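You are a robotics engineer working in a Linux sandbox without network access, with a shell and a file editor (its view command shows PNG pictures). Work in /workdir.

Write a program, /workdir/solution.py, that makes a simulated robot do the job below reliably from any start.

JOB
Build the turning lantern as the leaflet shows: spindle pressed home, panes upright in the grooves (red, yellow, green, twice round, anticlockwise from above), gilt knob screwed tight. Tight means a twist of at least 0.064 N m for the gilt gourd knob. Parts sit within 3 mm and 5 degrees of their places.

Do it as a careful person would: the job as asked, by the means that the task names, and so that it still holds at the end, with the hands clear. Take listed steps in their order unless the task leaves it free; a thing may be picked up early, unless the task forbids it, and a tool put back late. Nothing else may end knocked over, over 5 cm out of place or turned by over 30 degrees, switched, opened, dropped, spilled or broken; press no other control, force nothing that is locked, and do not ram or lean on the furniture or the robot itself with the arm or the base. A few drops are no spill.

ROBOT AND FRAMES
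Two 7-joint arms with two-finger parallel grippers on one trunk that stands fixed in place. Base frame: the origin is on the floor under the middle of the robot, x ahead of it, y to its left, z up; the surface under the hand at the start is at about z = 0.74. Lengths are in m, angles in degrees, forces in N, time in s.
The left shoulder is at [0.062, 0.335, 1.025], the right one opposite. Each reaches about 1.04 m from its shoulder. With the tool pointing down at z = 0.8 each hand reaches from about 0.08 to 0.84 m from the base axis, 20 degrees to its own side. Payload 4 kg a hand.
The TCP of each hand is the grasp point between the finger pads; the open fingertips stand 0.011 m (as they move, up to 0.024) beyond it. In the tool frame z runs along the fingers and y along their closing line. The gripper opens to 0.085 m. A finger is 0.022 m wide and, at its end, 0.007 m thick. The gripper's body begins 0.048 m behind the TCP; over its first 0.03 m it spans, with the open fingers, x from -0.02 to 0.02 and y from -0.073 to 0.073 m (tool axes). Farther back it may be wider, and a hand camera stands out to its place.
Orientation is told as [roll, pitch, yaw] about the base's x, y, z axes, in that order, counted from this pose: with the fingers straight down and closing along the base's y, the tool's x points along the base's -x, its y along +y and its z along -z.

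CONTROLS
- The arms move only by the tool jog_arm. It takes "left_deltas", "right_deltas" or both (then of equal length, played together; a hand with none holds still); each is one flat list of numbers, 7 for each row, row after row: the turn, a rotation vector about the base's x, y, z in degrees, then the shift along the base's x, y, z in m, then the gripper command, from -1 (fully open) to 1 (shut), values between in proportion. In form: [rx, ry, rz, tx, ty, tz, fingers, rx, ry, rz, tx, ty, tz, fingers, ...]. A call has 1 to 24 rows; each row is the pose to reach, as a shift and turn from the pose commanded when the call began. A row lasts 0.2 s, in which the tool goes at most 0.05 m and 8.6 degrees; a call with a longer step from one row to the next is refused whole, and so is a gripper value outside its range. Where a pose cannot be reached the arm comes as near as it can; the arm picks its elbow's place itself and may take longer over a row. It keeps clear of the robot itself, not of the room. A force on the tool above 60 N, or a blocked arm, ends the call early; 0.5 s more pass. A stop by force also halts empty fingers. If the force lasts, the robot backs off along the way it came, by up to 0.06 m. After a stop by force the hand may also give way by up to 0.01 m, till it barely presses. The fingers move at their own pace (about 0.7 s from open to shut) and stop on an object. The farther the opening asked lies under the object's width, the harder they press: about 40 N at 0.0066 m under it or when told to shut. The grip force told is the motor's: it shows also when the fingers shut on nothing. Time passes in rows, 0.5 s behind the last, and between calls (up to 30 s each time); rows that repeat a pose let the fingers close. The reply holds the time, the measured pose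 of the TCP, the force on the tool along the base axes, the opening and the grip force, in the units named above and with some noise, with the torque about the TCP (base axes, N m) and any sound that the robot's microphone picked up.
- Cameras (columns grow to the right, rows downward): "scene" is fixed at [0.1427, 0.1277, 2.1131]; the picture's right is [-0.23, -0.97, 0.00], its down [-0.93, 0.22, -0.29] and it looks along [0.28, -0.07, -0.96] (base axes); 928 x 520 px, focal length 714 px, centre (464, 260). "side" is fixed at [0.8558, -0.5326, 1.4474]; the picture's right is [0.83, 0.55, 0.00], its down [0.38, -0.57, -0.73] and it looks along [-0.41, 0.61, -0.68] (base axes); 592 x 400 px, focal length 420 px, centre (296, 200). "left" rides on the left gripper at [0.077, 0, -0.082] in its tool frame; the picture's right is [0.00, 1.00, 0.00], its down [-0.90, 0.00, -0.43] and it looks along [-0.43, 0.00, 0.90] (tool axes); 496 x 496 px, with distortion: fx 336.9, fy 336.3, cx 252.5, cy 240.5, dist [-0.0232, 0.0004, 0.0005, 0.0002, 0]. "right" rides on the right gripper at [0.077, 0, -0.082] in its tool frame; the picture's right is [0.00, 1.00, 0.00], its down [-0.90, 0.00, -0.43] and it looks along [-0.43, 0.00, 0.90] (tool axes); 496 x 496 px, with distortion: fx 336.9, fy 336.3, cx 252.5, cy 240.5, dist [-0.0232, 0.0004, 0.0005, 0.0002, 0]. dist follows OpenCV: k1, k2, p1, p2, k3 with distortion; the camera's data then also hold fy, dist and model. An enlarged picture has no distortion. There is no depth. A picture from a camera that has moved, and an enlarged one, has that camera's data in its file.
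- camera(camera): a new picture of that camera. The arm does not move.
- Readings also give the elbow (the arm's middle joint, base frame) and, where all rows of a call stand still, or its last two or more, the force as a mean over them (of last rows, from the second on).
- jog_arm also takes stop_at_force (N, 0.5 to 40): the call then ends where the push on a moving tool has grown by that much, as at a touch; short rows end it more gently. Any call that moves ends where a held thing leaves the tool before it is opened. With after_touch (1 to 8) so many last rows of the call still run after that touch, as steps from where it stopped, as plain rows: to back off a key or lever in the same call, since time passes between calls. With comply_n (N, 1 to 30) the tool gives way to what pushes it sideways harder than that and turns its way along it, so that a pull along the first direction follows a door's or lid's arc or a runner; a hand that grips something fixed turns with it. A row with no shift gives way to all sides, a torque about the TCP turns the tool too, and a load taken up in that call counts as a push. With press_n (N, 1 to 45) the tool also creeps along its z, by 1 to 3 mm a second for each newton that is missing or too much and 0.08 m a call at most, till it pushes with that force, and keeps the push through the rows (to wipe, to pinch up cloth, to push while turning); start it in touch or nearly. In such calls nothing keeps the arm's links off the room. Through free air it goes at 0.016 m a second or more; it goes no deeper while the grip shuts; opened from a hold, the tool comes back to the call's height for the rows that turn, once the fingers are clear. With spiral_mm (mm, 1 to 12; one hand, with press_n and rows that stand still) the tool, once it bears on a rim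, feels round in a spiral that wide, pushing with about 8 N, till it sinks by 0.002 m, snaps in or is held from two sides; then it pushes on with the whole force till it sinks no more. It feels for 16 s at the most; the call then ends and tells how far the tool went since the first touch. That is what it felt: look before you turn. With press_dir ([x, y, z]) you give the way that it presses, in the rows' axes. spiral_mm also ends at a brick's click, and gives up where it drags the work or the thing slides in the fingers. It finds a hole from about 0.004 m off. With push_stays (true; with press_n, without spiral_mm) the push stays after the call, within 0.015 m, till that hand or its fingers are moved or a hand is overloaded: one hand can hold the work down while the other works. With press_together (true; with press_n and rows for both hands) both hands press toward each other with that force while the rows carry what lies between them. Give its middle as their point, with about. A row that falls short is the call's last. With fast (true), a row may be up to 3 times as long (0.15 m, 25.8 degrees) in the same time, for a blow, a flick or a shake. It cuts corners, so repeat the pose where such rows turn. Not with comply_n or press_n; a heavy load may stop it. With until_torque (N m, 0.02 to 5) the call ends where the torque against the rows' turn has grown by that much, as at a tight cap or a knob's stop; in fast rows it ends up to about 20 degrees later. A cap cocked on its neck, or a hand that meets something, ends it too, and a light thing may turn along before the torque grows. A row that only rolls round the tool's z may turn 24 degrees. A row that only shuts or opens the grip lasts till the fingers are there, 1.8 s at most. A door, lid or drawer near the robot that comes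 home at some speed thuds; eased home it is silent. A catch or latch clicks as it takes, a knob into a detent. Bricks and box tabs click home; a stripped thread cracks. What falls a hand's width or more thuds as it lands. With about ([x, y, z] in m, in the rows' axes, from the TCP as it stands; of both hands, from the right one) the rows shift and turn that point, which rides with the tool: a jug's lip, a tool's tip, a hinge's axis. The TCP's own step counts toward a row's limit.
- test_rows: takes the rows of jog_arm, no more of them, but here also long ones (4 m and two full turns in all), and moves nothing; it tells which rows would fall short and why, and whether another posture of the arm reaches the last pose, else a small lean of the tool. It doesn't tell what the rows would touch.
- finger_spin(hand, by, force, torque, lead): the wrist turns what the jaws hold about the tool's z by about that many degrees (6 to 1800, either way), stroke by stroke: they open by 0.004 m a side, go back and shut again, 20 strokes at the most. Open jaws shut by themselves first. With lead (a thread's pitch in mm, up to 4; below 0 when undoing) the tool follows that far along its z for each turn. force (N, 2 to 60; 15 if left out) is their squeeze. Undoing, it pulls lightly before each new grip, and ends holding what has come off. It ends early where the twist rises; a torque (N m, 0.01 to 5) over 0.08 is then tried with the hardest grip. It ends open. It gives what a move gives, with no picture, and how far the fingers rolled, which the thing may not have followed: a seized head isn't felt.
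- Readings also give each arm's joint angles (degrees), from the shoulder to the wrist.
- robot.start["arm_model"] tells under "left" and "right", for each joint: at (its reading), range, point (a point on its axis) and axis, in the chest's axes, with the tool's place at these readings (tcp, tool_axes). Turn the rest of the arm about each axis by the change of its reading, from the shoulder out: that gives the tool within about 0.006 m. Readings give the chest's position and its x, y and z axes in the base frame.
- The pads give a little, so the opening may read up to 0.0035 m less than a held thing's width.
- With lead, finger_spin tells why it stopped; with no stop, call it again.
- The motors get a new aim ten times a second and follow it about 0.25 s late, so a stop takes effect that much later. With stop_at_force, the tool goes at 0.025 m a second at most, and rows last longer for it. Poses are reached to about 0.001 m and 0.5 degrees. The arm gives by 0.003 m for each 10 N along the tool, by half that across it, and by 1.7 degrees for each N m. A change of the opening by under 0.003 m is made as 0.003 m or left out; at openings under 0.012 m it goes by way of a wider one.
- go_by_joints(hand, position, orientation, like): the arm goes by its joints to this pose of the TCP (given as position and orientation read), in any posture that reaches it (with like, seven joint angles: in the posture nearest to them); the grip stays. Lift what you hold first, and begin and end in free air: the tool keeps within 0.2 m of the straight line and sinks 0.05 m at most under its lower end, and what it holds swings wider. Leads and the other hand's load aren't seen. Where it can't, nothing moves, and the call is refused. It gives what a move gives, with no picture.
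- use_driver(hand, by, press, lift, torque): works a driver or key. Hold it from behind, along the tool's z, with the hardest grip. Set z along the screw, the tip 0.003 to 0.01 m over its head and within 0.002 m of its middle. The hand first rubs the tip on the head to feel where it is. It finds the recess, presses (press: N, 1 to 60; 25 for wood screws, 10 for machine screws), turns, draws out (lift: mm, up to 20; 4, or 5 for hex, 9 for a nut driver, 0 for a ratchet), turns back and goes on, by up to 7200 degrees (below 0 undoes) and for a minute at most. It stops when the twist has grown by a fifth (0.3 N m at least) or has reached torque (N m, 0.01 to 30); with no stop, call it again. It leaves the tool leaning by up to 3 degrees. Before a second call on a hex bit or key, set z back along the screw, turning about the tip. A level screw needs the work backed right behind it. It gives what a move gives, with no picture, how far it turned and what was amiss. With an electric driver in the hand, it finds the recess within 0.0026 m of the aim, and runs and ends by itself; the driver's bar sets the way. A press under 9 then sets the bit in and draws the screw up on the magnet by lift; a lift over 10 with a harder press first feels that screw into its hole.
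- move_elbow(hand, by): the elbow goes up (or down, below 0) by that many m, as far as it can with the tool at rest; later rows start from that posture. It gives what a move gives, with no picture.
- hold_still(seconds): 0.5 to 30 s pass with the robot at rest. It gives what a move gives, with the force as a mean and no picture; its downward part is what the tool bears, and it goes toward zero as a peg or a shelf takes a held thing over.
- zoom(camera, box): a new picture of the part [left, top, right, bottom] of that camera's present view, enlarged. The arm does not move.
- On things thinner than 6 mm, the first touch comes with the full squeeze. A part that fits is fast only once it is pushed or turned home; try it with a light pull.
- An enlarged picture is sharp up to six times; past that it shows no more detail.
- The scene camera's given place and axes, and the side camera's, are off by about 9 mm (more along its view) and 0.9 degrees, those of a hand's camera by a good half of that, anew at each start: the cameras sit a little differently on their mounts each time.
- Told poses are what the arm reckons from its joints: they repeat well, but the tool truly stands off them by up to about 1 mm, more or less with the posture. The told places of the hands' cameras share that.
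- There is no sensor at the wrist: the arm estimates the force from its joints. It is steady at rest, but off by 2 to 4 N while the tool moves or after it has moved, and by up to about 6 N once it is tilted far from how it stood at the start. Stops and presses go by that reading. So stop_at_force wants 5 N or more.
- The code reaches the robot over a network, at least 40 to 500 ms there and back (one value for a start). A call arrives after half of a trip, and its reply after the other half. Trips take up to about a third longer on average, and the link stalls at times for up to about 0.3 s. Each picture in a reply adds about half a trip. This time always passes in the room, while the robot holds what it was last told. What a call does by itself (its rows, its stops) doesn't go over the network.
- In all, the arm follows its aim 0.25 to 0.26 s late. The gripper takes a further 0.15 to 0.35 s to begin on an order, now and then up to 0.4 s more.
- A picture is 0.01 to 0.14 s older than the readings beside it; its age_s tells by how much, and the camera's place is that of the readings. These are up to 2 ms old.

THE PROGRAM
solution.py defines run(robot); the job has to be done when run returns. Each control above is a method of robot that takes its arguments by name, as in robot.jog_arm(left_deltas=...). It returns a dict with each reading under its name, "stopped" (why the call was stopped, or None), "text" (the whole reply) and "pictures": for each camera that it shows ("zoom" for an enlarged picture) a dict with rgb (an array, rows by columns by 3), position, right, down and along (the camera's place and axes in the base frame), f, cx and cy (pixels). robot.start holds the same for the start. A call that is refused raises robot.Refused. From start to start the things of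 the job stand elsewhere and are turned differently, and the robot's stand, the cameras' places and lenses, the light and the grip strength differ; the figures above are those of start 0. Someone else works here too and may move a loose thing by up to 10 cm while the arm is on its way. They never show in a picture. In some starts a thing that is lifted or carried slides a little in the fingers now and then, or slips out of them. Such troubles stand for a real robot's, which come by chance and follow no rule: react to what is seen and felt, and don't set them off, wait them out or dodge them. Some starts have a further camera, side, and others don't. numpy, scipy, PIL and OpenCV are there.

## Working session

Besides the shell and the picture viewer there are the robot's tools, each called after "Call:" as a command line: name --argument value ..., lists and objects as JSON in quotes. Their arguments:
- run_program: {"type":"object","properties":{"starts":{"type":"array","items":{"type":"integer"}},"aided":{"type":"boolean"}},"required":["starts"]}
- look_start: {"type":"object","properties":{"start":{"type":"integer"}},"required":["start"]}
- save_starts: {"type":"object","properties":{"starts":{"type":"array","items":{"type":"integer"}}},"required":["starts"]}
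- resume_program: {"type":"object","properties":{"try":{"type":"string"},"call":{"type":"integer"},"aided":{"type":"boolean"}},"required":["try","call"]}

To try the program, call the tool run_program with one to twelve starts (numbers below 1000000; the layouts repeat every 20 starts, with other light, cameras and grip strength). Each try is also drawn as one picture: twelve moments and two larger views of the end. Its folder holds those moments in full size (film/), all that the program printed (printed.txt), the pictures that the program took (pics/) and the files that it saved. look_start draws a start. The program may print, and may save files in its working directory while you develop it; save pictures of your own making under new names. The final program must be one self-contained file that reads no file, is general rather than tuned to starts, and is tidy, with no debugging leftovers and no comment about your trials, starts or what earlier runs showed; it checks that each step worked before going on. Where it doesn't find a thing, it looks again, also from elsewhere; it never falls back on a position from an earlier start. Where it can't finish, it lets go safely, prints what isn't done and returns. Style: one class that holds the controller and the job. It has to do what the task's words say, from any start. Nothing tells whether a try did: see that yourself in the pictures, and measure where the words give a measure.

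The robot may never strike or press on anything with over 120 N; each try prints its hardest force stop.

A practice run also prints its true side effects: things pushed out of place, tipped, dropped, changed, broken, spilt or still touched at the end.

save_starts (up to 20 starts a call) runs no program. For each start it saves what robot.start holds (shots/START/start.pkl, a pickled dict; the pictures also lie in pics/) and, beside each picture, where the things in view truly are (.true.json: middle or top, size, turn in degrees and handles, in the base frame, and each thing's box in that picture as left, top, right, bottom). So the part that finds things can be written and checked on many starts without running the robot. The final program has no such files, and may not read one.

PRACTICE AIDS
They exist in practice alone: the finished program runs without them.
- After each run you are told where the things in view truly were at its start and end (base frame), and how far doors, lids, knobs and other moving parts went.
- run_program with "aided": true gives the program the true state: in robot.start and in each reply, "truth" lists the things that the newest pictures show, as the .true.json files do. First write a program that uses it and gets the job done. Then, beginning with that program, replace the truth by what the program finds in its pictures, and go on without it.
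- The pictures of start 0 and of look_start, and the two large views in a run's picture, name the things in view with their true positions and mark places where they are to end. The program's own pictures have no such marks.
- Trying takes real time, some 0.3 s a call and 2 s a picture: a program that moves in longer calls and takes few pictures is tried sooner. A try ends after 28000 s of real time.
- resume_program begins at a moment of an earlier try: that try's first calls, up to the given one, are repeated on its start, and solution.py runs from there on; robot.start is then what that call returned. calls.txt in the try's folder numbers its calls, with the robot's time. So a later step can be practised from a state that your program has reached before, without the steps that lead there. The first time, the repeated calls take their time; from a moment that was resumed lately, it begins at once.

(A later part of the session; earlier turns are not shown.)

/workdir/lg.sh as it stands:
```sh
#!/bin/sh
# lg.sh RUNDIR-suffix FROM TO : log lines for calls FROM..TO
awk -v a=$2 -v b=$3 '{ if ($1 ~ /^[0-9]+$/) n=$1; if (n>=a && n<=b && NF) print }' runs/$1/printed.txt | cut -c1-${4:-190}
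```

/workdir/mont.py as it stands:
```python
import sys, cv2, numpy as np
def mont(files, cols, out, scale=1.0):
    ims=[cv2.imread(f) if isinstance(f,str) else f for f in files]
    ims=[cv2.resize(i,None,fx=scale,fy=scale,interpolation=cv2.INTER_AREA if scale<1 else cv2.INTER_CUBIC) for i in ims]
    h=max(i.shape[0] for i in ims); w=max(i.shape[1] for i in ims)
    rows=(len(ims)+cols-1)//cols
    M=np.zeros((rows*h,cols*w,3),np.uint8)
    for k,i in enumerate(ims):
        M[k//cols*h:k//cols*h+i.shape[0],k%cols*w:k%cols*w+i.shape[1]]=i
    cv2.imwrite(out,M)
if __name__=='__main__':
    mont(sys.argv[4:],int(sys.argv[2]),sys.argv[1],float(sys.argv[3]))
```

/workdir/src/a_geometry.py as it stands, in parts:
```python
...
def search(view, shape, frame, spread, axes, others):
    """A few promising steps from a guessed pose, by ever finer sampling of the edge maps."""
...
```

Call:
run_program --starts '[27,28,29,30,31,32,33,34,35,36,37,38]'

```text
start 27: the program ran to its end; ended at 992 s after 439 calls; force stops 0; side effects: none; picture: runs/020_start27/film.png
truly, at the start (base frame, m): lantern base middle [0.466, -0.018, 0.758], turned -86.0 degrees; battery tea light middle [0.33, -0.08, 0.757], turned -45.0 degrees; battery tea light middle [0.587, -0.169, 0.757], turned -70.0 degrees; battery tea light middle [0.267, -0.049, 0.757], turned -4.0 degrees; paper carp wheel middle [0.297, -0.253, 0.768], turned 59.0 degrees; grooved lantern post middle [0.496, 0.3, 0.818], turned -78.0 degrees; grooved lantern post middle [0.508, 0.246, 0.818], turned -78.0 degrees; grooved lantern post middle [0.52, 0.192, 0.818], turned -78.0 degrees; grooved lantern post middle [0.555, 0.313, 0.818], turned -78.0 degrees; grooved lantern post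 middle [0.567, 0.259, 0.818], turned -78.0 degrees; grooved lantern post middle [0.578, 0.205, 0.818], turned -78.0 degrees; red lantern pane middle [0.416, -0.277, 0.798], turned -96.0 degrees; yellow lantern pane middle [0.406, -0.372, 0.798], turned -96.0 degrees; green lantern pane middle [0.47, -0.282, 0.798], turned -96.0 degrees; red lantern pane middle [0.461, -0.378, 0.798], turned -96.0 degrees; yellow lantern pane middle [0.525, -0.288, 0.798], turned -96.0 degrees
truly, at the end (base frame, m): lantern base middle [0.465, -0.017, 0.758], turned -90.0 degrees; battery tea light middle [0.45, 0.008, 0.772], turned -59.0 degrees; battery tea light middle [0.495, -0.016, 0.772], turned 21.0 degrees; battery tea light middle [0.451, -0.043, 0.772], turned 42.0 degrees; paper carp wheel middle [0.465, -0.017, 0.829], turned 74.0 degrees; grooved lantern post middle [0.528, -0.054, 0.828], turned -30.0 degrees; grooved lantern post middle [0.402, -0.053, 0.828], turned -151.0 degrees; grooved lantern post middle [0.465, -0.09, 0.828], turned -90.0 degrees; grooved lantern post middle [0.528, 0.019, 0.828], turned 30.0 degrees; grooved lantern post middle [0.465, 0.056, 0.828], turned 90.0 degrees; grooved lantern post middle [0.402, 0.02, 0.828], turned 150.0 degrees; red lantern pane middle [0.498, 0.039, 0.83], turned -31.0 degrees; yellow lantern pane middle [0.432, 0.04, 0.83], turned 30.0 degrees; green lantern pane middle [0.53, -0.017, 0.83], turned -91.0 degrees; red lantern pane middle [0.432, -0.073, 0.83], turned -31.0 degrees; yellow lantern pane middle [0.497, -0.073, 0.83], turned 30.0 degrees

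start 28: the program ran to its end; ended at 721 s after 343 calls; force stops 0; side effects: none; picture: runs/020_start28/film.png
truly, at the start (base frame, m): lantern base middle [0.516, -0.05, 0.758], turned 164.0 degrees; battery tea light middle [0.275, 0.097, 0.757], turned -48.0 degrees; battery tea light middle [0.492, 0.161, 0.757], turned 7.0 degrees; battery tea light middle [0.371, 0.157, 0.757], turned -54.0 degrees; paper carp wheel middle [0.288, -0.16, 0.768], turned 103.0 degrees; grooved lantern post middle [0.518, 0.376, 0.818], turned -96.0 degrees; grooved lantern post middle [0.513, 0.321, 0.818], turned -96.0 degrees; grooved lantern post middle [0.508, 0.267, 0.818], turned -96.0 degrees; grooved lantern post middle [0.578, 0.37, 0.818], turned -96.0 degrees; grooved lantern post middle [0.573, 0.316, 0.818], turned -96.0 degrees; grooved lantern post middle [0.567, 0.261, 0.818], turned -96.0 degrees; red lantern pane middle [0.386, -0.226, 0.798], turned -96.0 degrees; yellow lantern pane middle [0.375, -0.322, 0.798], turned -96.0 degrees; green lantern pane middle [0.44, -0.232, 0.798], turned -96.0 degrees; red lantern pane middle [0.43, -0.328, 0.798], turned -96.0 degrees; yellow lantern pane middle [0.495, -0.238, 0.798], turned -96.0 degrees
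truly, at the end (base frame, m): lantern base middle [0.515, -0.05, 0.758], turned 165.0 degrees; battery tea light middle [0.494, -0.03, 0.772], turned -79.0 degrees; battery tea light middle [0.545, -0.043, 0.772], turned -9.0 degrees; battery tea light middle [0.508, -0.078, 0.772], turned -24.0 degrees; paper carp wheel middle [0.515, -0.051, 0.829], turned 73.0 degrees; grooved lantern post middle [0.496, 0.02, 0.828], turned 104.0 degrees; grooved lantern post middle [0.445, -0.032, 0.828], turned 165.0 degrees; grooved lantern post middle [0.464, -0.102, 0.828], turned -135.0 degrees; grooved lantern post middle [0.567, 0.001, 0.828], turned 45.0 degrees; grooved lantern post middle [0.586, -0.069, 0.828], turned -15.0 degrees; grooved lantern post middle [0.534, -0.121, 0.828], turned -74.0 degrees; red lantern pane middle [0.499, -0.113, 0.83], turned -15.0 degrees; yellow lantern pane middle [0.438, -0.327, 0.794], turned 174.0 degrees; green lantern pane middle [0.436, -0.232, 0.798], turned -96.0 degrees; red lantern pane middle [0.424, -0.327, 0.798], turned -96.0 degrees; yellow lantern pane middle [0.494, -0.238, 0.798], turned -96.0 degrees

start 29: the program ran to its end; ended at 968 s after 388 calls; force stops 0; side effects: none; picture: runs/020_start29/film.png
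truly, at the start (base frame, m): lantern base middle [0.62, -0.009, 0.758], turned 18.0 degrees; battery tea light middle [0.415, -0.085, 0.757], turned -83.0 degrees; battery tea light middle [0.443, 0.019, 0.757], turned 123.0 degrees; battery tea light middle [0.435, -0.321, 0.757], turned 119.0 degrees; paper carp wheel middle [0.394, -0.189, 0.768], turned 149.0 degrees; grooved lantern post middle [0.616, 0.292, 0.818], turned -81.0 degrees; grooved lantern post middle [0.625, 0.237, 0.818], turned -81.0 degrees; grooved lantern post middle [0.633, 0.183, 0.818], turned -81.0 degrees; grooved lantern post middle [0.676, 0.301, 0.818], turned -81.0 degrees; grooved lantern post middle [0.684, 0.247, 0.818], turned -81.0 degrees; grooved lantern post middle [0.693, 0.192, 0.818], turned -81.0 degrees; red lantern pane middle [0.525, -0.228, 0.798], turned -99.0 degrees; yellow lantern pane middle [0.51, -0.323, 0.798], turned -99.0 degrees; green lantern pane middle [0.579, -0.237, 0.798], turned -99.0 degrees; red lantern pane middle [0.564, -0.332, 0.798], turned -99.0 degrees; yellow lantern pane middle [0.633, -0.245, 0.798], turned -99.0 degrees
truly, at the end (base frame, m): lantern base middle [0.552, -0.014, 0.758], turned 18.0 degrees; battery tea light middle [0.543, 0.015, 0.772], turned -42.0 degrees; battery tea light middle [0.582, -0.021, 0.772], turned 77.0 degrees; battery tea light middle [0.532, -0.036, 0.772], turned 27.0 degrees; paper carp wheel middle [0.552, -0.014, 0.829], turned 152.0 degrees; grooved lantern post middle [0.498, 0.035, 0.828], turned 138.0 degrees; grooved lantern post middle [0.536, -0.085, 0.828], turned -102.0 degrees; grooved lantern post middle [0.482, -0.036, 0.828], turned -162.0 degrees; grooved lantern post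 middle [0.567, 0.057, 0.828], turned 78.0 degrees; grooved lantern post middle [0.621, 0.008, 0.828], turned 18.0 degrees; grooved lantern post middle [0.606, -0.063, 0.829], turned -42.0 degrees; red lantern pane middle [0.615, -0.028, 0.83], turned -103.0 degrees; yellow lantern pane middle [0.508, -0.062, 0.83], turned -43.0 degrees; green lantern pane middle [0.532, 0.048, 0.83], turned 17.0 degrees; red lantern pane middle [0.488, 0.0, 0.83], turned 77.0 degrees; yellow lantern pane middle [0.596, 0.034, 0.83], turned -42.0 degrees

start 30: the program ran to its end; ended at 1098 s after 427 calls; force stops 0; side effects: none; picture: runs/020_start30/film.png
truly, at the start (base frame, m): lantern base middle [0.639, 0.065, 0.758], turned 146.0 degrees; battery tea light middle [0.458, -0.016, 0.757], turned -84.0 degrees; battery tea light middle [0.449, 0.089, 0.757], turned -5.0 degrees; battery tea light middle [0.383, 0.191, 0.757], turned -105.0 degrees; paper carp wheel middle [0.476, -0.188, 0.768], turned -38.0 degrees; grooved lantern post middle [0.649, 0.403, 0.818], turned -88.0 degrees; grooved lantern post middle [0.651, 0.348, 0.818], turned -88.0 degrees; grooved lantern post middle [0.653, 0.293, 0.818], turned -88.0 degrees; grooved lantern post middle [0.709, 0.405, 0.818], turned -88.0 degrees; grooved lantern post middle [0.711, 0.35, 0.818], turned -88.0 degrees; grooved lantern post middle [0.713, 0.295, 0.818], turned -88.0 degrees; red lantern pane middle [0.596, -0.187, 0.798], turned -94.0 degrees; yellow lantern pane middle [0.589, -0.282, 0.798], turned -94.0 degrees; green lantern pane middle [0.65, -0.19, 0.798], turned -94.0 degrees; red lantern pane middle [0.644, -0.286, 0.798], turned -94.0 degrees; yellow lantern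 pane middle [0.705, -0.194, 0.798], turned -94.0 degrees
truly, at the end (base frame, m): lantern base middle [0.534, 0.005, 0.758], turned 146.0 degrees; battery tea light middle [0.517, -0.019, 0.772], turned -57.0 degrees; battery tea light middle [0.521, 0.032, 0.772], turned 53.0 degrees; battery tea light middle [0.564, 0.004, 0.772], turned 152.0 degrees; paper carp wheel middle [0.534, 0.005, 0.829], turned 18.0 degrees; grooved lantern post middle [0.473, 0.046, 0.828], turned 146.0 degrees; grooved lantern post middle [0.468, -0.026, 0.828], turned -154.0 degrees; grooved lantern post middle [0.528, -0.067, 0.829], turned -94.0 degrees; grooved lantern post middle [0.539, 0.078, 0.829], turned 86.0 degrees; grooved lantern post middle [0.599, 0.037, 0.828], turned 26.0 degrees; grooved lantern post middle [0.594, -0.035, 0.828], turned -34.0 degrees; red lantern pane middle [0.469, 0.011, 0.83], turned -95.0 degrees; yellow lantern pane middle [0.497, -0.048, 0.83], turned -35.0 degrees; green lantern pane middle [0.505, 0.064, 0.83], turned 25.0 degrees; red lantern pane middle [0.654, -0.2, 0.796], turned 91.0 degrees; yellow lantern pane middle [0.57, 0.059, 0.83], turned -35.0 degrees

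start 31: the program ran to its end; ended at 190 s after 86 calls; force stops 0; side effects: none; picture: runs/020_start31/film.png
truly, at the start (base frame, m): lantern base middle [0.585, 0.093, 0.758], turned 90.0 degrees; battery tea light middle [0.382, 0.142, 0.757], turned 106.0 degrees; battery tea light middle [0.371, 0.206, 0.757], turned 173.0 degrees; battery tea light middle [0.442, 0.017, 0.757], turned 18.0 degrees; paper carp wheel middle [0.379, -0.1, 0.768], turned -88.0 degrees; grooved lantern post middle [0.548, 0.452, 0.818], turned -95.0 degrees; grooved lantern post middle [0.543, 0.397, 0.818], turned -95.0 degrees; grooved lantern post middle [0.539, 0.342, 0.818], turned -95.0 degrees; grooved lantern post middle [0.607, 0.447, 0.818], turned -95.0 degrees; grooved lantern post middle [0.603, 0.392, 0.818], turned -95.0 degrees; grooved lantern post middle [0.598, 0.337, 0.818], turned -95.0 degrees; red lantern pane middle [0.475, -0.135, 0.798], turned -93.0 degrees; yellow lantern pane middle [0.47, -0.231, 0.798], turned -93.0 degrees; green lantern pane middle [0.53, -0.138, 0.798], turned -93.0 degrees; red lantern pane middle [0.525, -0.234, 0.798], turned -93.0 degrees; yellow lantern pane middle [0.585, -0.14, 0.798], turned -93.0 degrees
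truly, at the end (base frame, m): lantern base middle [0.585, 0.093, 0.758], turned 90.0 degrees; battery tea light middle [0.6, 0.067, 0.772], turned 46.0 degrees; battery tea light middle [0.555, 0.093, 0.772], turned 98.0 degrees; battery tea light middle [0.6, 0.119, 0.772], turned 33.0 degrees; paper carp wheel middle [0.379, -0.1, 0.768], turned -88.0 degrees; grooved lantern post middle [0.548, 0.452, 0.818], turned -95.0 degrees; grooved lantern post middle [0.543, 0.397, 0.818], turned -95.0 degrees; grooved lantern post middle [0.539, 0.342, 0.818], turned -95.0 degrees; grooved lantern post middle [0.607, 0.447, 0.818], turned -95.0 degrees; grooved lantern post middle [0.603, 0.392, 0.818], turned -95.0 degrees; grooved lantern post middle [0.598, 0.337, 0.818], turned -95.0 degrees; red lantern pane middle [0.475, -0.135, 0.798], turned -93.0 degrees; yellow lantern pane middle [0.47, -0.231, 0.798], turned -93.0 degrees; green lantern pane middle [0.53, -0.138, 0.798], turned -93.0 degrees; red lantern pane middle [0.525, -0.234, 0.798], turned -93.0 degrees; yellow lantern pane middle [0.585, -0.14, 0.798], turned -93.0 degrees

start 32: the program ran to its end; ended at 916 s after 375 calls; force stops 0; side effects: none; picture: runs/020_start32/film.png
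truly, at the start (base frame, m): lantern base middle [0.496, -0.063, 0.758], turned 90.0 degrees; battery tea light middle [0.238, -0.291, 0.757], turned -74.0 degrees; battery tea light middle [0.251, -0.095, 0.757], turned 1.0 degrees; battery tea light middle [0.266, -0.407, 0.757], turned 86.0 degrees; paper carp wheel middle [0.374, -0.246, 0.768], turned 134.0 degrees; grooved lantern post middle [0.551, 0.25, 0.818], turned -90.0 degrees; grooved lantern post middle [0.551, 0.195, 0.818], turned -90.0 degrees; grooved lantern post middle [0.551, 0.14, 0.818], turned -90.0 degrees; grooved lantern post middle [0.611, 0.25, 0.818], turned -90.0 degrees; grooved lantern post middle [0.611, 0.195, 0.818], turned -90.0 degrees; grooved lantern post middle [0.611, 0.14, 0.818], turned -90.0 degrees; red lantern pane middle [0.48, -0.311, 0.798], turned -94.0 degrees; yellow lantern pane middle [0.473, -0.406, 0.798], turned -94.0 degrees; green lantern pane middle [0.535, -0.315, 0.798], turned -94.0 degrees; red lantern pane middle [0.528, -0.411, 0.798], turned -94.0 degrees; yellow lantern pane middle [0.59, -0.319, 0.798], turned -94.0 degrees
truly, at the end (base frame, m): lantern base middle [0.497, -0.063, 0.758], turned 89.0 degrees; battery tea light middle [0.467, -0.063, 0.772], turned -104.0 degrees; battery tea light middle [0.512, -0.036, 0.772], turned 45.0 degrees; battery tea light middle [0.266, -0.407, 0.757], turned 86.0 degrees; paper carp wheel middle [0.496, -0.063, 0.829], turned 133.0 degrees; grooved lantern post middle [0.434, -0.025, 0.828], turned 149.0 degrees; grooved lantern post middle [0.495, -0.136, 0.828], turned -91.0 degrees; grooved lantern post middle [0.433, -0.098, 0.828], turned -152.0 degrees; grooved lantern post middle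 [0.56, -0.028, 0.828], turned 29.0 degrees; grooved lantern post middle [0.498, 0.01, 0.828], turned 89.0 degrees; grooved lantern post middle [0.559, -0.101, 0.828], turned -31.0 degrees; red lantern pane middle [0.465, -0.006, 0.83], turned 28.0 degrees; yellow lantern pane middle [0.562, -0.064, 0.83], turned -92.0 degrees; green lantern pane middle [0.531, -0.008, 0.83], turned -32.0 degrees; red lantern pane middle [0.528, -0.12, 0.83], turned 29.0 degrees; yellow lantern pane middle [0.432, -0.062, 0.83], turned -92.0 degrees

start 33: the program ran to its end; ended at 1013 s after 404 calls; force stops 0; side effects: none; picture: runs/020_start33/film.png
truly, at the start (base frame, m): lantern base middle [0.622, 0.133, 0.758], turned -21.0 degrees; battery tea light middle [0.406, 0.161, 0.757], turned -38.0 degrees; battery tea light middle [0.414, -0.012, 0.757], turned -102.0 degrees; battery tea light middle [0.355, -0.023, 0.757], turned 1.0 degrees; paper carp wheel middle [0.412, -0.122, 0.768], turned -97.0 degrees; grooved lantern post middle [0.631, 0.447, 0.818], turned -95.0 degrees; grooved lantern post middle [0.627, 0.392, 0.818], turned -95.0 degrees; grooved lantern post middle [0.623, 0.338, 0.818], turned -95.0 degrees; grooved lantern post middle [0.691, 0.442, 0.818], turned -95.0 degrees; grooved lantern post middle [0.687, 0.388, 0.818], turned -95.0 degrees; grooved lantern post middle [0.682, 0.333, 0.818], turned -95.0 degrees; red lantern pane middle [0.539, -0.139, 0.798], turned -92.0 degrees; yellow lantern pane middle [0.536, -0.234, 0.798], turned -92.0 degrees; green lantern pane middle [0.594, -0.14, 0.798], turned -92.0 degrees; red lantern pane middle [0.591, -0.236, 0.798], turned -92.0 degrees; yellow lantern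 pane middle [0.649, -0.142, 0.798], turned -92.0 degrees
truly, at the end (base frame, m): lantern base middle [0.484, 0.063, 0.758], turned -24.0 degrees; battery tea light middle [0.455, 0.06, 0.772], turned -92.0 degrees; battery tea light middle [0.496, 0.091, 0.772], turned -81.0 degrees; battery tea light middle [0.501, 0.039, 0.772], turned -52.0 degrees; paper carp wheel middle [0.483, 0.063, 0.829], turned -122.0 degrees; grooved lantern post middle [0.417, 0.093, 0.828], turned 157.0 degrees; grooved lantern post middle [0.492, -0.009, 0.828], turned -84.0 degrees; grooved lantern post middle [0.425, 0.02, 0.828], turned -144.0 degrees; grooved lantern post middle [0.543, 0.106, 0.828], turned 36.0 degrees; grooved lantern post middle [0.476, 0.136, 0.828], turned 96.0 degrees; grooved lantern post middle [0.551, 0.034, 0.828], turned -24.0 degrees; red lantern pane middle [0.523, 0.011, 0.83], turned 36.0 degrees; yellow lantern pane middle [0.419, 0.056, 0.83], turned -84.0 degrees; green lantern pane middle [0.458, 0.003, 0.83], turned -24.0 degrees; red lantern pane middle [0.445, 0.116, 0.83], turned -144.0 degrees; yellow lantern pane middle [0.549, 0.07, 0.83], turned -83.0 degrees

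start 34: the program ran to its end; ended at 979 s after 415 calls; force stops 0; side effects: none; picture: runs/020_start34/film.png
truly, at the start (base frame, m): lantern base middle [0.603, 0.15, 0.758], turned 149.0 degrees; battery tea light middle [0.394, 0.103, 0.757], turned 93.0 degrees; battery tea light middle [0.421, 0.17, 0.757], turned -161.0 degrees; battery tea light middle [0.605, -0.015, 0.757], turned -69.0 degrees; paper carp wheel middle [0.465, -0.109, 0.768], turned -11.0 degrees; grooved lantern post middle [0.625, 0.446, 0.818], turned -73.0 degrees; grooved lantern post middle [0.641, 0.393, 0.818], turned -73.0 degrees; grooved lantern post middle [0.657, 0.34, 0.818], turned -73.0 degrees; grooved lantern post middle [0.682, 0.463, 0.818], turned -73.0 degrees; grooved lantern post middle [0.698, 0.41, 0.818], turned -73.0 degrees; grooved lantern post middle [0.714, 0.358, 0.818], turned -73.0 degrees; red lantern pane middle [0.602, -0.103, 0.798], turned -111.0 degrees; yellow lantern pane middle [0.568, -0.193, 0.798], turned -111.0 degrees; green lantern pane middle [0.653, -0.123, 0.798], turned -111.0 degrees; red lantern pane middle [0.619, -0.212, 0.798], turned -111.0 degrees; yellow lantern pane middle [0.705, -0.142, 0.798], turned -111.0 degrees
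truly, at the end (base frame, m): lantern base middle [0.486, 0.064, 0.758], turned 148.0 degrees; battery tea light middle [0.472, 0.091, 0.772], turned 152.0 degrees; battery tea light middle [0.47, 0.039, 0.772], turned 179.0 degrees; battery tea light middle [0.516, 0.063, 0.772], turned -159.0 degrees; paper carp wheel middle [0.485, 0.064, 0.829], turned 2.0 degrees; grooved lantern post middle [0.547, 0.024, 0.828], turned -33.0 degrees; grooved lantern post middle [0.421, 0.03, 0.829], turned -153.0 degrees; grooved lantern post middle [0.483, -0.009, 0.828], turned -93.0 degrees; grooved lantern post middle [0.489, 0.137, 0.828], turned 88.0 degrees; grooved lantern post middle [0.551, 0.097, 0.828], turned 28.0 degrees; grooved lantern post middle [0.424, 0.103, 0.828], turned 147.0 degrees; red lantern pane middle [0.551, 0.061, 0.83], turned -93.0 degrees; yellow lantern pane middle [0.451, 0.009, 0.83], turned -33.0 degrees; green lantern pane middle [0.456, 0.122, 0.83], turned 27.0 degrees; red lantern pane middle [0.421, 0.067, 0.83], turned -93.0 degrees; yellow lantern pane middle [0.521, 0.119, 0.83], turned -32.0 degrees

start 35: the program ran to its end; ended at 902 s after 377 calls; force stops 0; side effects: none; picture: runs/020_start35/film.png
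truly, at the start (base frame, m): lantern base middle [0.458, -0.044, 0.758], turned -177.0 degrees; battery tea light middle [0.404, -0.217, 0.757], turned 12.0 degrees; battery tea light middle [0.523, -0.181, 0.757], turned -37.0 degrees; battery tea light middle [0.309, -0.096, 0.757], turned -15.0 degrees; paper carp wheel middle [0.296, -0.206, 0.768], turned -23.0 degrees; grooved lantern post middle [0.52, 0.305, 0.818], turned -69.0 degrees; grooved lantern post middle [0.54, 0.253, 0.818], turned -69.0 degrees; grooved lantern post middle [0.559, 0.202, 0.818], turned -69.0 degrees; grooved lantern post middle [0.577, 0.326, 0.818], turned -69.0 degrees; grooved lantern post middle [0.596, 0.274, 0.818], turned -69.0 degrees; grooved lantern post middle [0.615, 0.223, 0.818], turned -69.0 degrees; red lantern pane middle [0.482, -0.288, 0.798], turned -83.0 degrees; yellow lantern pane middle [0.494, -0.383, 0.798], turned -83.0 degrees; green lantern pane middle [0.537, -0.281, 0.798], turned -83.0 degrees; red lantern pane middle [0.549, -0.376, 0.798], turned -83.0 degrees; yellow lantern pane middle [0.591, -0.274, 0.798], turned -83.0 degrees
truly, at the end (base frame, m): lantern base middle [0.459, -0.043, 0.758], turned -178.0 degrees; battery tea light middle [0.433, -0.029, 0.772], turned -32.0 degrees; battery tea light middle [0.484, -0.027, 0.772], turned -82.0 degrees; battery tea light middle [0.46, -0.074, 0.772], turned -74.0 degrees; paper carp wheel middle [0.459, -0.043, 0.829], turned 54.0 degrees; grooved lantern post middle [0.386, -0.045, 0.828], turned -178.0 degrees; grooved lantern post middle [0.497, -0.105, 0.828], turned -58.0 degrees; grooved lantern post middle [0.424, -0.107, 0.828], turned -118.0 degrees; grooved lantern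 post middle [0.493, 0.021, 0.828], turned 62.0 degrees; grooved lantern post middle [0.42, 0.019, 0.828], turned 122.0 degrees; grooved lantern post middle [0.532, -0.041, 0.828], turned 2.0 degrees; red lantern pane middle [0.457, 0.022, 0.83], turned 1.0 degrees; yellow lantern pane middle [0.401, -0.012, 0.83], turned 61.0 degrees; green lantern pane middle [0.514, -0.009, 0.83], turned -58.0 degrees; red lantern pane middle [0.461, -0.108, 0.83], turned -179.0 degrees; yellow lantern pane middle [0.516, -0.074, 0.83], turned 61.0 degrees

start 36: the program ran to its end; ended at 1051 s after 415 calls; force stops 0; side effects: none; picture: runs/020_start36/film.png
truly, at the start (base frame, m): lantern base middle [0.63, -0.03, 0.758], turned -90.0 degrees; battery tea light middle [0.472, 0.044, 0.757], turned 53.0 degrees; battery tea light middle [0.618, 0.118, 0.757], turned 153.0 degrees; battery tea light middle [0.519, -0.304, 0.757], turned 143.0 degrees; paper carp wheel middle [0.46, -0.107, 0.768], turned 134.0 degrees; grooved lantern post middle [0.689, 0.317, 0.818], turned -87.0 degrees; grooved lantern post middle [0.692, 0.262, 0.818], turned -87.0 degrees; grooved lantern post middle [0.694, 0.207, 0.818], turned -87.0 degrees; grooved lantern post middle [0.749, 0.32, 0.818], turned -87.0 degrees; grooved lantern post middle [0.752, 0.265, 0.818], turned -87.0 degrees; grooved lantern post middle [0.754, 0.21, 0.818], turned -87.0 degrees; red lantern pane middle [0.622, -0.286, 0.798], turned -68.0 degrees; yellow lantern pane middle [0.659, -0.374, 0.798], turned -68.0 degrees; green lantern pane middle [0.673, -0.265, 0.798], turned -68.0 degrees; red lantern pane middle [0.71, -0.353, 0.798], turned -68.0 degrees; yellow lantern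 pane middle [0.724, -0.244, 0.798], turned -68.0 degrees
truly, at the end (base frame, m): lantern base middle [0.549, -0.025, 0.758], turned -92.0 degrees; battery tea light middle [0.535, 0.001, 0.772], turned -54.0 degrees; battery tea light middle [0.534, -0.049, 0.772], turned 79.0 degrees; battery tea light middle [0.58, -0.026, 0.772], turned -144.0 degrees; paper carp wheel middle [0.55, -0.025, 0.829], turned -123.0 degrees; grooved lantern post middle [0.546, -0.098, 0.828], turned -92.0 degrees; grooved lantern post middle [0.488, 0.014, 0.828], turned 148.0 degrees; grooved lantern post middle [0.485, -0.058, 0.828], turned -153.0 degrees; grooved lantern post middle [0.614, 0.009, 0.828], turned 28.0 degrees; grooved lantern post middle [0.552, 0.048, 0.828], turned 88.0 degrees; grooved lantern post middle [0.611, -0.064, 0.828], turned -32.0 degrees; red lantern pane middle [0.514, -0.079, 0.83], turned -33.0 degrees; yellow lantern pane middle [0.519, 0.033, 0.83], turned 27.0 degrees; green lantern pane middle [0.484, -0.022, 0.83], turned -93.0 degrees; red lantern pane middle [0.585, 0.03, 0.83], turned -33.0 degrees; yellow lantern pane middle [0.58, -0.082, 0.83], turned 27.0 degrees

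start 37: the program ran to its end; ended at 948 s after 392 calls; force stops 0; side effects: none; picture: runs/020_start37/film.png
truly, at the start (base frame, m): lantern base middle [0.53, -0.079, 0.758], turned -66.0 degrees; battery tea light middle [0.431, 0.108, 0.757], turned 102.0 degrees; battery tea light middle [0.334, -0.065, 0.757], turned -52.0 degrees; battery tea light middle [0.321, 0.104, 0.757], turned -75.0 degrees; paper carp wheel middle [0.311, -0.17, 0.768], turned -69.0 degrees; grooved lantern post middle [0.551, 0.304, 0.818], turned -115.0 degrees; grooved lantern post middle [0.527, 0.254, 0.818], turned -115.0 degrees; grooved lantern post middle [0.504, 0.204, 0.818], turned -115.0 degrees; grooved lantern post middle [0.605, 0.278, 0.818], turned -115.0 degrees; grooved lantern post middle [0.581, 0.228, 0.818], turned -115.0 degrees; grooved lantern post middle [0.558, 0.179, 0.818], turned -115.0 degrees; red lantern pane middle [0.416, -0.275, 0.798], turned -88.0 degrees; yellow lantern pane middle [0.419, -0.371, 0.798], turned -88.0 degrees; green lantern pane middle [0.47, -0.273, 0.798], turned -88.0 degrees; red lantern pane middle [0.474, -0.369, 0.798], turned -88.0 degrees; yellow lantern pane middle [0.525, -0.271, 0.798], turned -88.0 degrees
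truly, at the end (base frame, m): lantern base middle [0.518, -0.062, 0.758], turned -65.0 degrees; battery tea light middle [0.493, -0.045, 0.772], turned 37.0 degrees; battery tea light middle [0.516, -0.092, 0.772], turned -118.0 degrees; battery tea light middle [0.544, -0.049, 0.772], turned -94.0 degrees; paper carp wheel middle [0.518, -0.062, 0.829], turned -90.0 degrees; grooved lantern post middle [0.487, 0.004, 0.828], turned 114.0 degrees; grooved lantern post middle [0.445, -0.055, 0.829], turned 174.0 degrees; grooved lantern post middle [0.475, -0.122, 0.829], turned -126.0 degrees; grooved lantern post middle [0.56, -0.003, 0.829], turned 55.0 degrees; grooved lantern post middle [0.59, -0.069, 0.828], turned -5.0 degrees; grooved lantern post middle [0.548, -0.129, 0.828], turned -65.0 degrees; red lantern pane middle [0.511, -0.127, 0.83], turned -6.0 degrees; yellow lantern pane middle [0.465, -0.024, 0.83], turned 54.0 degrees; green lantern pane middle [0.458, -0.089, 0.83], turned -66.0 degrees; red lantern pane middle [0.524, 0.002, 0.83], turned 174.0 degrees; yellow lantern pane middle [0.571, -0.1, 0.83], turned 54.0 degrees

start 38: the program ran to its end; ended at 919 s after 396 calls; force stops 0; side effects: none; picture: runs/020_start38/film.png
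truly, at the start (base frame, m): lantern base middle [0.508, -0.088, 0.758], turned 151.0 degrees; battery tea light middle [0.292, -0.096, 0.757], turned 95.0 degrees; battery tea light middle [0.303, 0.003, 0.757], turned 66.0 degrees; battery tea light middle [0.373, 0.081, 0.757], turned -18.0 degrees; paper carp wheel middle [0.37, -0.311, 0.768], turned 88.0 degrees; grooved lantern post middle [0.533, 0.309, 0.818], turned -95.0 degrees; grooved lantern post middle [0.528, 0.255, 0.818], turned -95.0 degrees; grooved lantern post middle [0.523, 0.2, 0.818], turned -95.0 degrees; grooved lantern post middle [0.593, 0.304, 0.818], turned -95.0 degrees; grooved lantern post middle [0.588, 0.249, 0.818], turned -95.0 degrees; grooved lantern post middle [0.583, 0.194, 0.818], turned -95.0 degrees; red lantern pane middle [0.491, -0.282, 0.798], turned -93.0 degrees; yellow lantern pane middle [0.486, -0.377, 0.798], turned -93.0 degrees; green lantern pane middle [0.546, -0.285, 0.798], turned -93.0 degrees; red lantern pane middle [0.541, -0.381, 0.798], turned -93.0 degrees; yellow lantern pane middle [0.601, -0.288, 0.798], turned -93.0 degrees
truly, at the end (base frame, m): lantern base middle [0.501, -0.081, 0.758], turned 151.0 degrees; battery tea light middle [0.532, -0.08, 0.772], turned 155.0 degrees; battery tea light middle [0.486, -0.056, 0.772], turned 37.0 degrees; battery tea light middle [0.487, -0.107, 0.772], turned -2.0 degrees; paper carp wheel middle [0.502, -0.081, 0.829], turned 93.0 degrees; grooved lantern post middle [0.502, -0.154, 0.828], turned -89.0 degrees; grooved lantern post middle [0.438, -0.046, 0.828], turned 151.0 degrees; grooved lantern post middle [0.439, -0.119, 0.828], turned -149.0 degrees; grooved lantern post middle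 [0.564, -0.044, 0.829], turned 31.0 degrees; grooved lantern post middle [0.565, -0.117, 0.828], turned -29.0 degrees; grooved lantern post middle [0.5, -0.008, 0.828], turned 91.0 degrees; red lantern pane middle [0.533, -0.024, 0.83], turned -29.0 degrees; yellow lantern pane middle [0.535, -0.137, 0.83], turned 30.0 degrees; green lantern pane middle [0.567, -0.08, 0.83], turned -89.0 degrees; red lantern pane middle [0.47, -0.138, 0.83], turned -29.0 degrees; yellow lantern pane middle [0.468, -0.025, 0.83], turned 31.0 degrees
```

```bash
cd /workdir; cat > sm.sh <<'E'
#!/bin/sh
for d in runs/$1_*; do echo "== $d seated $(grep -a -c ' SEATED' $d/printed.txt)"; awk '{ if ($1 ~ /^[0-9]+$/) n=$1; if ($0 ~ /TROUBLE|NOT-SEATED|Error|LOST|thud|crack/) print n": "$0 }' $d/printed.txt | cut -c1-${2:-150} | tail -12; done
E
chmod +x sm.sh; ./sm.sh 020
```

```text
== runs/020_start27 seated 19
254: TROUBLE the pane does not go in
== runs/020_start28 seated 12
258: TROUBLE the pane does not go in
297: TROUBLE the pane does not go in
336: TROUBLE the pane does not go in
343:  343  721.0      {'heard': 'thud'}
343: TROUBLE the pane slipped out of the fingers
343:     raise RuntimeError(f"the {part.kind} slipped out of the fingers")
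343: RuntimeError: the pane slipped out of the fingers
343:     b.log('LOST', part.kind, show(part.lost_at), 'home', show(part.home.pose)); b.save()
343: AttributeError: 'types.SimpleNamespace' object has no attribute 'lost_at'
== runs/020_start29 seated 19
== runs/020_start30 seated 17
42: TROUBLE the tea light slipped out of the fingers
42:   42  123.7 LOST tea light [479.5 -9.5 802.3|0.1 -0.0 3.3] home [457.2 -15.6 740.0|0.0 0.0 0.0]
289: TROUBLE the pane slipped out of the fingers
289:  289  632.8 LOST pane [641.5 -285.7 904.7|0.2 0.0 86.3] home [642.3 -285.5 744.0|0.0 0.0 86.2]
299: TROUBLE the pane is not where it was seen
348: TROUBLE the roof slipped out of the fingers
348:  348  759.1 LOST roof [465.2 421.4 764.2|0.1 -0.1 35.2] home [465.3 420.7 740.0|0.0 0.0 35.1]
425:  425 1092.3 NOT-SEATED knob 0
== runs/020_start31 seated 3
86:   86  190.1      {'heard': 'thud'}
86: TROUBLE the knob slipped out of the fingers
86:     raise RuntimeError(f"the {part.kind} slipped out of the fingers")
86: RuntimeError: the knob slipped out of the fingers
86:     b.log('LOST', part.kind, show(part.lost_at), 'home', show(part.home.pose)); b.save()
86: AttributeError: 'types.SimpleNamespace' object has no attribute 'lost_at'
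== runs/020_start32 seated 18
35: TROUBLE the tea light cannot be reached
40: TROUBLE the tea light cannot be reached
45: TROUBLE the tea light cannot be reached
== runs/020_start33 seated 18
402:  402 1007.6 NOT-SEATED knob 0
== runs/020_start34 seated 18
321:  321  632.1      {'heard': 'thud'}
321: TROUBLE the roof slipped out of the fingers
321:  321  632.1 LOST roof [403.5 418.6 930.4|0.2 -0.3 45.9] home [403.5 418.4 740.0|0.0 0.0 45.9]
413:  413  974.2 NOT-SEATED knob 0
== runs/020_start35 seated 19
== runs/020_start36 seated 19
== runs/020_start37 seated 18
302: TROUBLE the pane slipped out of the fingers
302:  302  603.4 LOST pane [531.2 -368.8 904.5|0.2 -0.1 91.8] home [531.3 -367.9 744.0|0.0 0.0 91.6]
313: TROUBLE the pane is not where it was seen
== runs/020_start38 seated 19
```

```bash
cd /workdir && for s in 27 28 29 30 31 32 33 34 35 36 37 38; do echo "== $s"; grep -a HELD runs/020_start$s/printed.txt | python3 -c "
import sys,re
last=None
for l in sys.stdin:
    m=re.search(r'step \[(.*)\] sup (\S+)',l); v=[float(x) for x in m.group(1).split(',')]; n=l.split()[0]; sup=float(m.group(2))
    if last and last[0]==n and sup>last[1]+0.04: print(' '.join(l.split()[:1]+l.split()[3:])[:120],'vs',last[1])
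    last=(n,sup)
" | head -8; done; ./lg.sh 020_start30 39 42 150; ./lg.sh 020_start30 287 289 150;  ./lg.sh 020_start30 346 348 150; ./lg.sh 020_start31 83 86 150 | head -7; ./lg.sh 020_start34 319 321 150; ./lg.sh 020_start37 300 302 150
```

```text
== 27
227 pane HELD [-1.7 -0.1 -108.8|0.2 -1.3 0.5] step [-3.9, -0.5, -2.8, 0.2, -1.3, 0.5] sup 0.75 n879 t0.4 vs 0.67
280 pane HELD [4.4 -0.1 -119.9|0.2 -4.2 0.3] step [0.0, 0.1, -9.5, -0.1, -0.6, 0.0] sup 0.71 n981 t0.4 vs 0.65
== 28
230 pane HELD [-1.3 -0.2 -100.0|0.2 -0.9 -0.4] step [-2.9, -0.5, 6.0, 0.2, -0.9, -0.4] sup 0.74 n1000 t0.4 vs 0.69
== 29
== 30
91 tea light HELD [-0.3 0.1 -36.9|-1.0 -0.1 75.0] step [-0.2, 0.0, -4.4, -0.1, -0.8, 0.0] sup 0.56 n898 t0.3 vs 0.47
393 knob HELD [-0.6 -0.1 -22.9|0.3 -0.6 150.0] step [-0.4, -0.1, 3.7, 0.1, 0.7, 0.0] sup 0.59 n820 t0.4 vs 0.48
== 31
== 32
== 33
== 34
47 tea light HELD [0.5 -0.1 -37.4|-0.7 0.2 105.0] step [0.3, -0.1, -4.9, -0.0, -0.7, 0.0] sup 0.58 n844 t0.3 vs 0.36
102 spindle HELD [0.6 -0.3 -54.7|1.0 0.1 90.0] step [1.3, -0.2, -0.9, -0.1, 1.0, 0.0] sup 0.68 n202 t0.2 vs 0.62
241 pane HELD [-0.1 0.1 -107.8|-0.1 -0.8 0.0] step [-1.5, 0.3, -1.8, -0.1, -0.8, 0.0] sup 0.77 n939 t0.4 vs 0.72
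336 roof HELD [0.8 -0.2 -53.3|-0.4 0.7 146.6] step [0.2, -0.1, 0.0, -0.1, -0.8, -3.4] sup 0.64 n1000 t0.8 vs 0.48
== 35
== 36
== 37
== 38
  39  118.1   jog l 8 {'stop_at_force': 9} [457.3 -15.9 772.5|0.0 -0.1 -150.1] w52.3 F [-2.4, -0.5, 3.3] j3 -12 j7 -80 
  40  120.5   jog l 2  [457.0 -16.7 773.2|-0.0 0.2 -149.7] w34.3 F [-1.6, -0.7, 0.2] j3 -11 j7 -81 
  41  122.3   jog l 5  [457.2 -16.4 797.2|-0.0 0.2 -149.7] w34.3 F [-1.9, -0.1, 0.3] j3 -12 j7 -81 
  42  123.7   jog l 10  [479.5 -9.6 834.7|-0.1 0.1 -146.7] w28.1 F [-3.8, -2.1, 1.7] j3 -11 j7 -80 STOP  row 3 (left hand): the held thing left the to
TROUBLE the tea light slipped out of the fingers
  42  123.7 LOST tea light [479.5 -9.5 802.3|0.1 -0.0 3.3] home [457.2 -15.6 740.0|0.0 0.0 0.0]
 287  629.4   jog r 2  [642.4 -285.2 850.1|0.3 0.0 86.3] w2.9 F [0.2, 0.0, 1.8] j3 18 j7 -87 
 288  631.2   jog r 5  [642.1 -285.5 873.6|0.3 0.0 86.3] w2.9 F [-1.0, -0.8, 0.5] j3 19 j7 -87 
 289  632.8   jog r 16  [641.9 -285.7 1010.7|0.2 0.0 86.3] w0.0 F [-0.1, -0.6, 1.4] j3 20 j7 -90 STOP  row 4 (right hand): the held thing left the too
TROUBLE the pane slipped out of the fingers
 289  632.8 LOST pane [641.5 -285.7 904.7|0.2 0.0 86.3] home [642.3 -285.5 744.0|0.0 0.0 86.2]
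 346  755.2   jog l 8 {'stop_at_force': 9} [464.9 421.2 793.7|0.0 0.1 -114.8] w42.0 F [-2.3, 0.1, 1.3] j3 -1 j7 -53 
 347  757.3   jog l 2  [464.8 421.2 793.7|0.0 0.1 -114.8] w25.7 F [-2.3, 0.0, 1.3] j3 -1 j7 -53 
 348  759.1   jog l 5  [465.2 421.3 817.5|0.0 0.1 -114.8] w14.4 F [-2.9, -0.7, 2.2] j3 0 j7 -53 STOP  row 5 (left hand): the held thing left the tool;
TROUBLE the roof slipped out of the fingers
 348  759.1 LOST roof [465.2 421.4 764.2|0.1 -0.1 35.2] home [465.3 420.7 740.0|0.0 0.0 35.1]
  83  183.0   jog l 7 {'stop_at_force': 9} [433.9 87.4 769.6|0.0 -30.0 -178.7] w43.9 F [-1.5, -0.4, -0.8] [7, 63, -35, 76, 15, 74, -41] 
  84  184.7   jog l 2  [434.0 87.3 769.8|0.0 -30.0 -178.7] w27.9 F [-1.7, -0.5, -0.7] [7, 63, -35, 76, 15, 74, -41] 
  85  186.4   jog l 5  [434.1 86.9 793.4|0.0 -29.9 -178.7] w27.9 F [-2.1, 0.3, -2.0] [7, 60, -35, 76, 14, 77, -41] 
  86  190.1   jog l 22  [583.7 222.4 883.7|32.8 13.6 136.8] w19.0 F [-2.0, -0.6, -1.0] [-30, 65, -61, 68, 18, 76, 30] STOP  row 13 (left hand): the he
  86  190.1      {'heard': 'thud'}
TROUBLE the knob slipped out of the fingers
Traceback (most recent call last):
TROUBLE the roof slipped out of the fingers
 321  632.1 LOST roof [403.5 418.6 930.4|0.2 -0.3 45.9] home [403.5 418.4 740.0|0.0 0.0 45.9]
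 300  600.4   jog r 2  [531.4 -367.9 849.8|-0.3 0.1 -88.2] w2.7 F [-0.6, -0.9, 0.5] j3 -47 j7 64 
 301  602.0   jog r 5  [531.8 -368.2 873.6|-0.3 0.1 -88.2] w2.7 F [-0.9, -0.1, -0.9] j3 -49 j7 65 
 302  603.4   jog r 17  [531.6 -369.0 1010.5|-0.2 0.1 -88.2] w0.0 F [-1.9, -0.3, 0.5] j3 -55 j7 72 STOP  row 4 (right hand): the held thing left the t
TROUBLE the pane slipped out of the fingers
 302  603.4 LOST pane [531.2 -368.8 904.5|0.2 -0.1 91.8] home [531.3 -367.9 744.0|0.0 0.0 91.6]
```

```bash
cd /workdir && for d in 019_start24 019_start25 019_start21 020_start27 020_start28 020_start30 020_start31 020_start34 020_start37; do echo "== $d"; grep -a HELD runs/$d/printed.txt | python3 -c "
import sys,re
last=None; out={}
for l in sys.stdin:
    m=re.search(r'fit#\d+ (.*) HELD \[(\S+) (\S+) (\S+)\|.*sup (\S+)',l); n=l.split()[0]; sup=float(m.group(5))
    if last and last[0]==n: out.setdefault(m.group(1),[]).append(m.group(4) if sup>last[1]+0.04 else last[2])
    last=(n,sup,m.group(4))
print('; '.join(k+' '+' '.join(x[1:] for x in v) for k,v in out.items()))
"; done; ./lg.sh 020_start27 224 236 165
```

```text
== 019_start24
tea light 32.7 32.5 32.8; spindle 54.4; wheel 63.6; post 124.2 126.8 124.2 126.3 127.0 126.3; pane 105.9 105.8 105.7 106.9 105.5
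== 019_start25
tea light 31.9 31.6 33.3; spindle 54.5; wheel 64.1; post 126.1 126.5 126.3 124.0 126.6 126.1
== 019_start21
tea light 32.0 32.4 32.8; spindle 55.2; wheel 64.1; post 125.8 126.3 126.0 126.3 126.8 125.8; pane 105.5 106.1 105.9 118.5 118.6 105.9 105.6; roof 53.0; knob 24.7
== 020_start27
tea light 32.2 32.7 33.0; spindle 54.3; wheel 65.4; post 126.3 126.6 126.3 126.1 124.4 126.3; pane 108.8 109.2 109.7 110.1 110.1 110.5 119.9 105.7 106.4 106.4 105.6 105.4 105.9; roof 52.6; knob 25.9
== 020_start28
tea light 32.9 32.9 31.7; spindle 54.0; wheel 63.4; post 126.1 125.9 126.4 126.5 126.5 125.8; pane 105.4 100.0 99.9 99.7 99.6 99.5 99.2 99.0 98.8 98.6 98.4 98.3 98.2
== 020_start30
tea light 32.2 32.9 32.5 36.9; spindle 54.1; wheel 63.1; post 126.3 126.5 126.7 126.2 125.5 126.3; pane 105.6 105.8 106.0 106.1 105.6; roof 53.5; knob 22.9
== 020_start31
tea light 32.9 33.0 33.2
== 020_start34
tea light 37.4 32.6 32.5; spindle 54.7; wheel 63.3; post 126.4 125.8 126.5 126.4 124.6 123.6; pane 105.4 107.8 105.3 105.6 106.5 105.6; roof 53.3 53.3; knob 25.8
== 020_start37
tea light 32.5 33.3 31.9; spindle 53.6; wheel 63.3; post 126.2 126.3 126.4 126.6 126.3 123.6; pane 106.7 106.2 106.1 105.7 105.6; roof 53.1; knob 26.7
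 224  422.0   jog r 19  [437.3 -77.4 1016.1|0.0 0.1 154.4] w2.9 F [0.9, -1.3, 0.8] j3 -55 j7 -82 
 225  422.0   fit#92 base [466.7 -18.6 740.0|0.0 0.0 4.3] step [1.4, -0.5, -0.0, 0.0, -0.0, -0.1] sup 0.73 n500 t0.4
 226  422.0   fit#93 post [472.3 -93.6 756.0|-0.3 -0.1 -85.7] step [0.2, 0.0, 0.0, -0.3, 0.0, -0.1] sup 0.71 n689 t0.3
 226  422.0   fit#94 post [404.3 -60.9 756.0|-0.1 -0.3 -144.9] step [-0.1, 0.1, 0.0, -0.2, -0.2, 0.3] sup 0.82 n527 t0.2
 227  422.0   fit#95 pane HELD [-2.6 -0.4 -106.2|0.2 0.9 0.0] step [-1.1, -0.8, -0.2, 0.2, 0.9, 0.0] sup 0.67 n1000 t0.4
 227  422.0   fit#96 pane HELD [-1.7 -0.1 -108.8|0.2 -1.3 0.5] step [-3.9, -0.5, -2.8, 0.2, -1.3, 0.5] sup 0.75 n879 t0.4
 228  425.2   jog r 2  [434.9 -75.7 1002.1|-0.1 1.2 153.9] w2.9 F [1.4, 0.4, 2.7] j3 -54 j7 -84 
 229  428.5   jog r 14 {'stop_at_force': 6} [435.5 -74.6 988.5|-0.1 1.2 153.9] w2.9 F [2.2, -1.5, 2.4] j3 -54 j7 -85 
 230  433.3   jog r 20 {'stop_at_force': 10} [435.3 -76.8 895.7|-0.4 1.7 153.9] w2.9 F [1.3, -2.2, 1.3] j3 -49 j7 -91 STOP  row 19 (right hand): the force on the too
 231  435.9   jog r 10  [434.3 -76.6 1018.3|-0.5 1.4 153.8] w2.9 F [0.0, -0.5, 2.1] j3 -55 j7 -83 
 232  436.9   jog r 2  [435.1 -75.5 1018.6|-0.5 1.4 153.8] w2.9 F [-0.2, -0.8, 2.1] j3 -55 j7 -83 
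 233  436.9   fit#97 base [466.2 -18.3 740.0|0.0 0.0 3.8] step [-0.5, 0.4, 0.0, -0.0, 0.0, -0.5] sup 0.75 n500 t0.4
 234  436.9   fit#98 post [471.1 -93.3 756.0|-0.1 -0.2 -86.0] step [-0.1, -0.0, 0.0, 0.1, -0.1, 0.2] sup 0.70 n697 t0.4
 234  436.9   fit#99 post [403.5 -60.0 756.0|-0.0 -0.2 -145.8] step [-0.1, -0.0, 0.0, 0.1, 0.1, -0.3] sup 0.79 n636 t0.2
 235  436.9   fit#100 pane HELD [-0.9 -0.2 -109.2|0.2 -1.7 0.3] step [0.2, -0.0, -0.4, -0.0, -0.4, -0.2] sup 0.76 n1000 t0.4
 235  436.9   fit#101 pane HELD [-0.4 -0.2 -111.7|0.2 -1.4 0.3] step [1.2, -0.0, -3.0, -0.1, -0.1, -0.2] sup 0.76 n1000 t0.4
 236  440.3   jog r 3  [433.0 -74.6 1002.6|0.2 1.6 153.9] w2.9 F [-1.0, -0.2, 3.2] j3 -53 j7 -84 
```

```bash
cd /workdir && ./lg.sh 020_start28 227 240 165; R=runs/020_start27; python3 mont.py /tmp/m.png 4 0.8 $R/fit095a.jpg $R/fit096a.jpg $R/fit095b.jpg $R/fit096b.jpg runs/020_start28/fit09[89]a.jpg runs/020_start28/fit09[89]b.jpg
```

```text
 227  466.1   jog r 6  [470.1 -2.3 1015.4|-0.2 -0.1 -135.5] w2.7 F [-3.4, 0.9, -0.4] j3 -52 j7 -15 
 228  466.1   fit#92 base [515.2 -49.0 740.0|0.0 0.0 14.1] step [-0.6, -0.0, 0.0, -0.0, 0.0, -0.0] sup 0.75 n500 t0.4
 229  466.1   fit#93 post [443.0 -28.6 756.0|-0.1 0.1 162.9] step [-0.1, 0.1, -0.0, -0.1, 0.1, -1.5] sup 0.76 n609 t0.4
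 229  466.1   fit#94 post [497.4 23.9 756.0|-0.2 -0.2 104.1] step [-0.0, -0.0, -0.0, -0.2, -0.2, -0.3] sup 0.66 n706 t0.2
 230  466.1   fit#95 pane HELD [-0.1 -0.1 -105.4|0.1 -0.1 -0.2] step [-0.3, -0.3, 0.6, 0.1, -0.1, -0.2] sup 0.69 n1000 t0.4
 230  466.1   fit#96 pane HELD [-1.3 -0.2 -100.0|0.2 -0.9 -0.4] step [-2.9, -0.5, 6.0, 0.2, -0.9, -0.4] sup 0.74 n1000 t0.4
 231  470.1   jog r 3  [468.1 -6.0 993.9|-0.2 1.1 -136.0] w2.7 F [-3.9, 0.4, -0.5] j3 -51 j7 -17 
 232  473.6   jog r 14 {'stop_at_force': 6} [468.9 -4.9 979.3|-0.2 1.1 -136.0] w2.7 F [-3.7, -0.9, 1.6] j3 -51 j7 -17 
 233  478.6   jog r 19 {'stop_at_force': 10} [468.1 -3.8 882.1|0.0 0.8 -135.6] w2.7 F [-3.1, 0.5, 10.4] j3 -47 j7 -22 
 234  481.2   jog r 10  [467.9 -4.5 1003.3|-0.1 1.0 -135.6] w2.7 F [-3.6, 3.3, -0.4] j3 -51 j7 -16 
 235  482.3   jog r 2  [468.5 -5.4 1010.0|-0.1 1.0 -135.6] w2.7 F [-3.0, 2.3, -1.7] j3 -52 j7 -16 
 236  482.3   fit#97 base [515.3 -49.3 740.0|0.0 0.0 14.3] step [-0.0, -0.3, 0.0, 0.0, -0.0, 0.2] sup 0.73 n500 t0.5
 237  482.3   fit#98 post [443.0 -29.1 756.0|-0.2 0.1 163.6] step [0.0, 0.1, -0.0, -0.1, 0.1, 0.5] sup 0.73 n599 t0.4
 237  482.3   fit#99 post [497.1 23.6 756.0|-0.3 -0.1 103.8] step [0.1, 0.1, -0.0, -0.1, 0.1, -0.5] sup 0.67 n700 t0.3
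 238  482.3   fit#100 pane HELD [-0.9 -0.3 -99.9|0.2 -1.3 -0.5] step [-0.1, -0.1, 0.1, -0.0, -0.3, -0.1] sup 0.77 n980 t0.5
 238  482.3   fit#101 pane HELD [-1.1 -0.4 -98.8|0.2 -1.4 -0.5] step [-0.6, -0.1, 1.2, -0.0, -0.5, -0.1] sup 0.78 n974 t0.4
 239  486.6   jog r 3  [467.3 -5.1 993.3|-0.1 1.0 -135.1] w2.7 F [-3.6, 2.6, 0.6] j3 -52 j7 -16 
 240  490.1   jog r 14 {'stop_at_force': 6} [468.1 -5.9 979.3|-0.2 1.0 -135.1] w2.7 F [-1.1, 2.5, 1.1] j3 -51 j7 -17 
```

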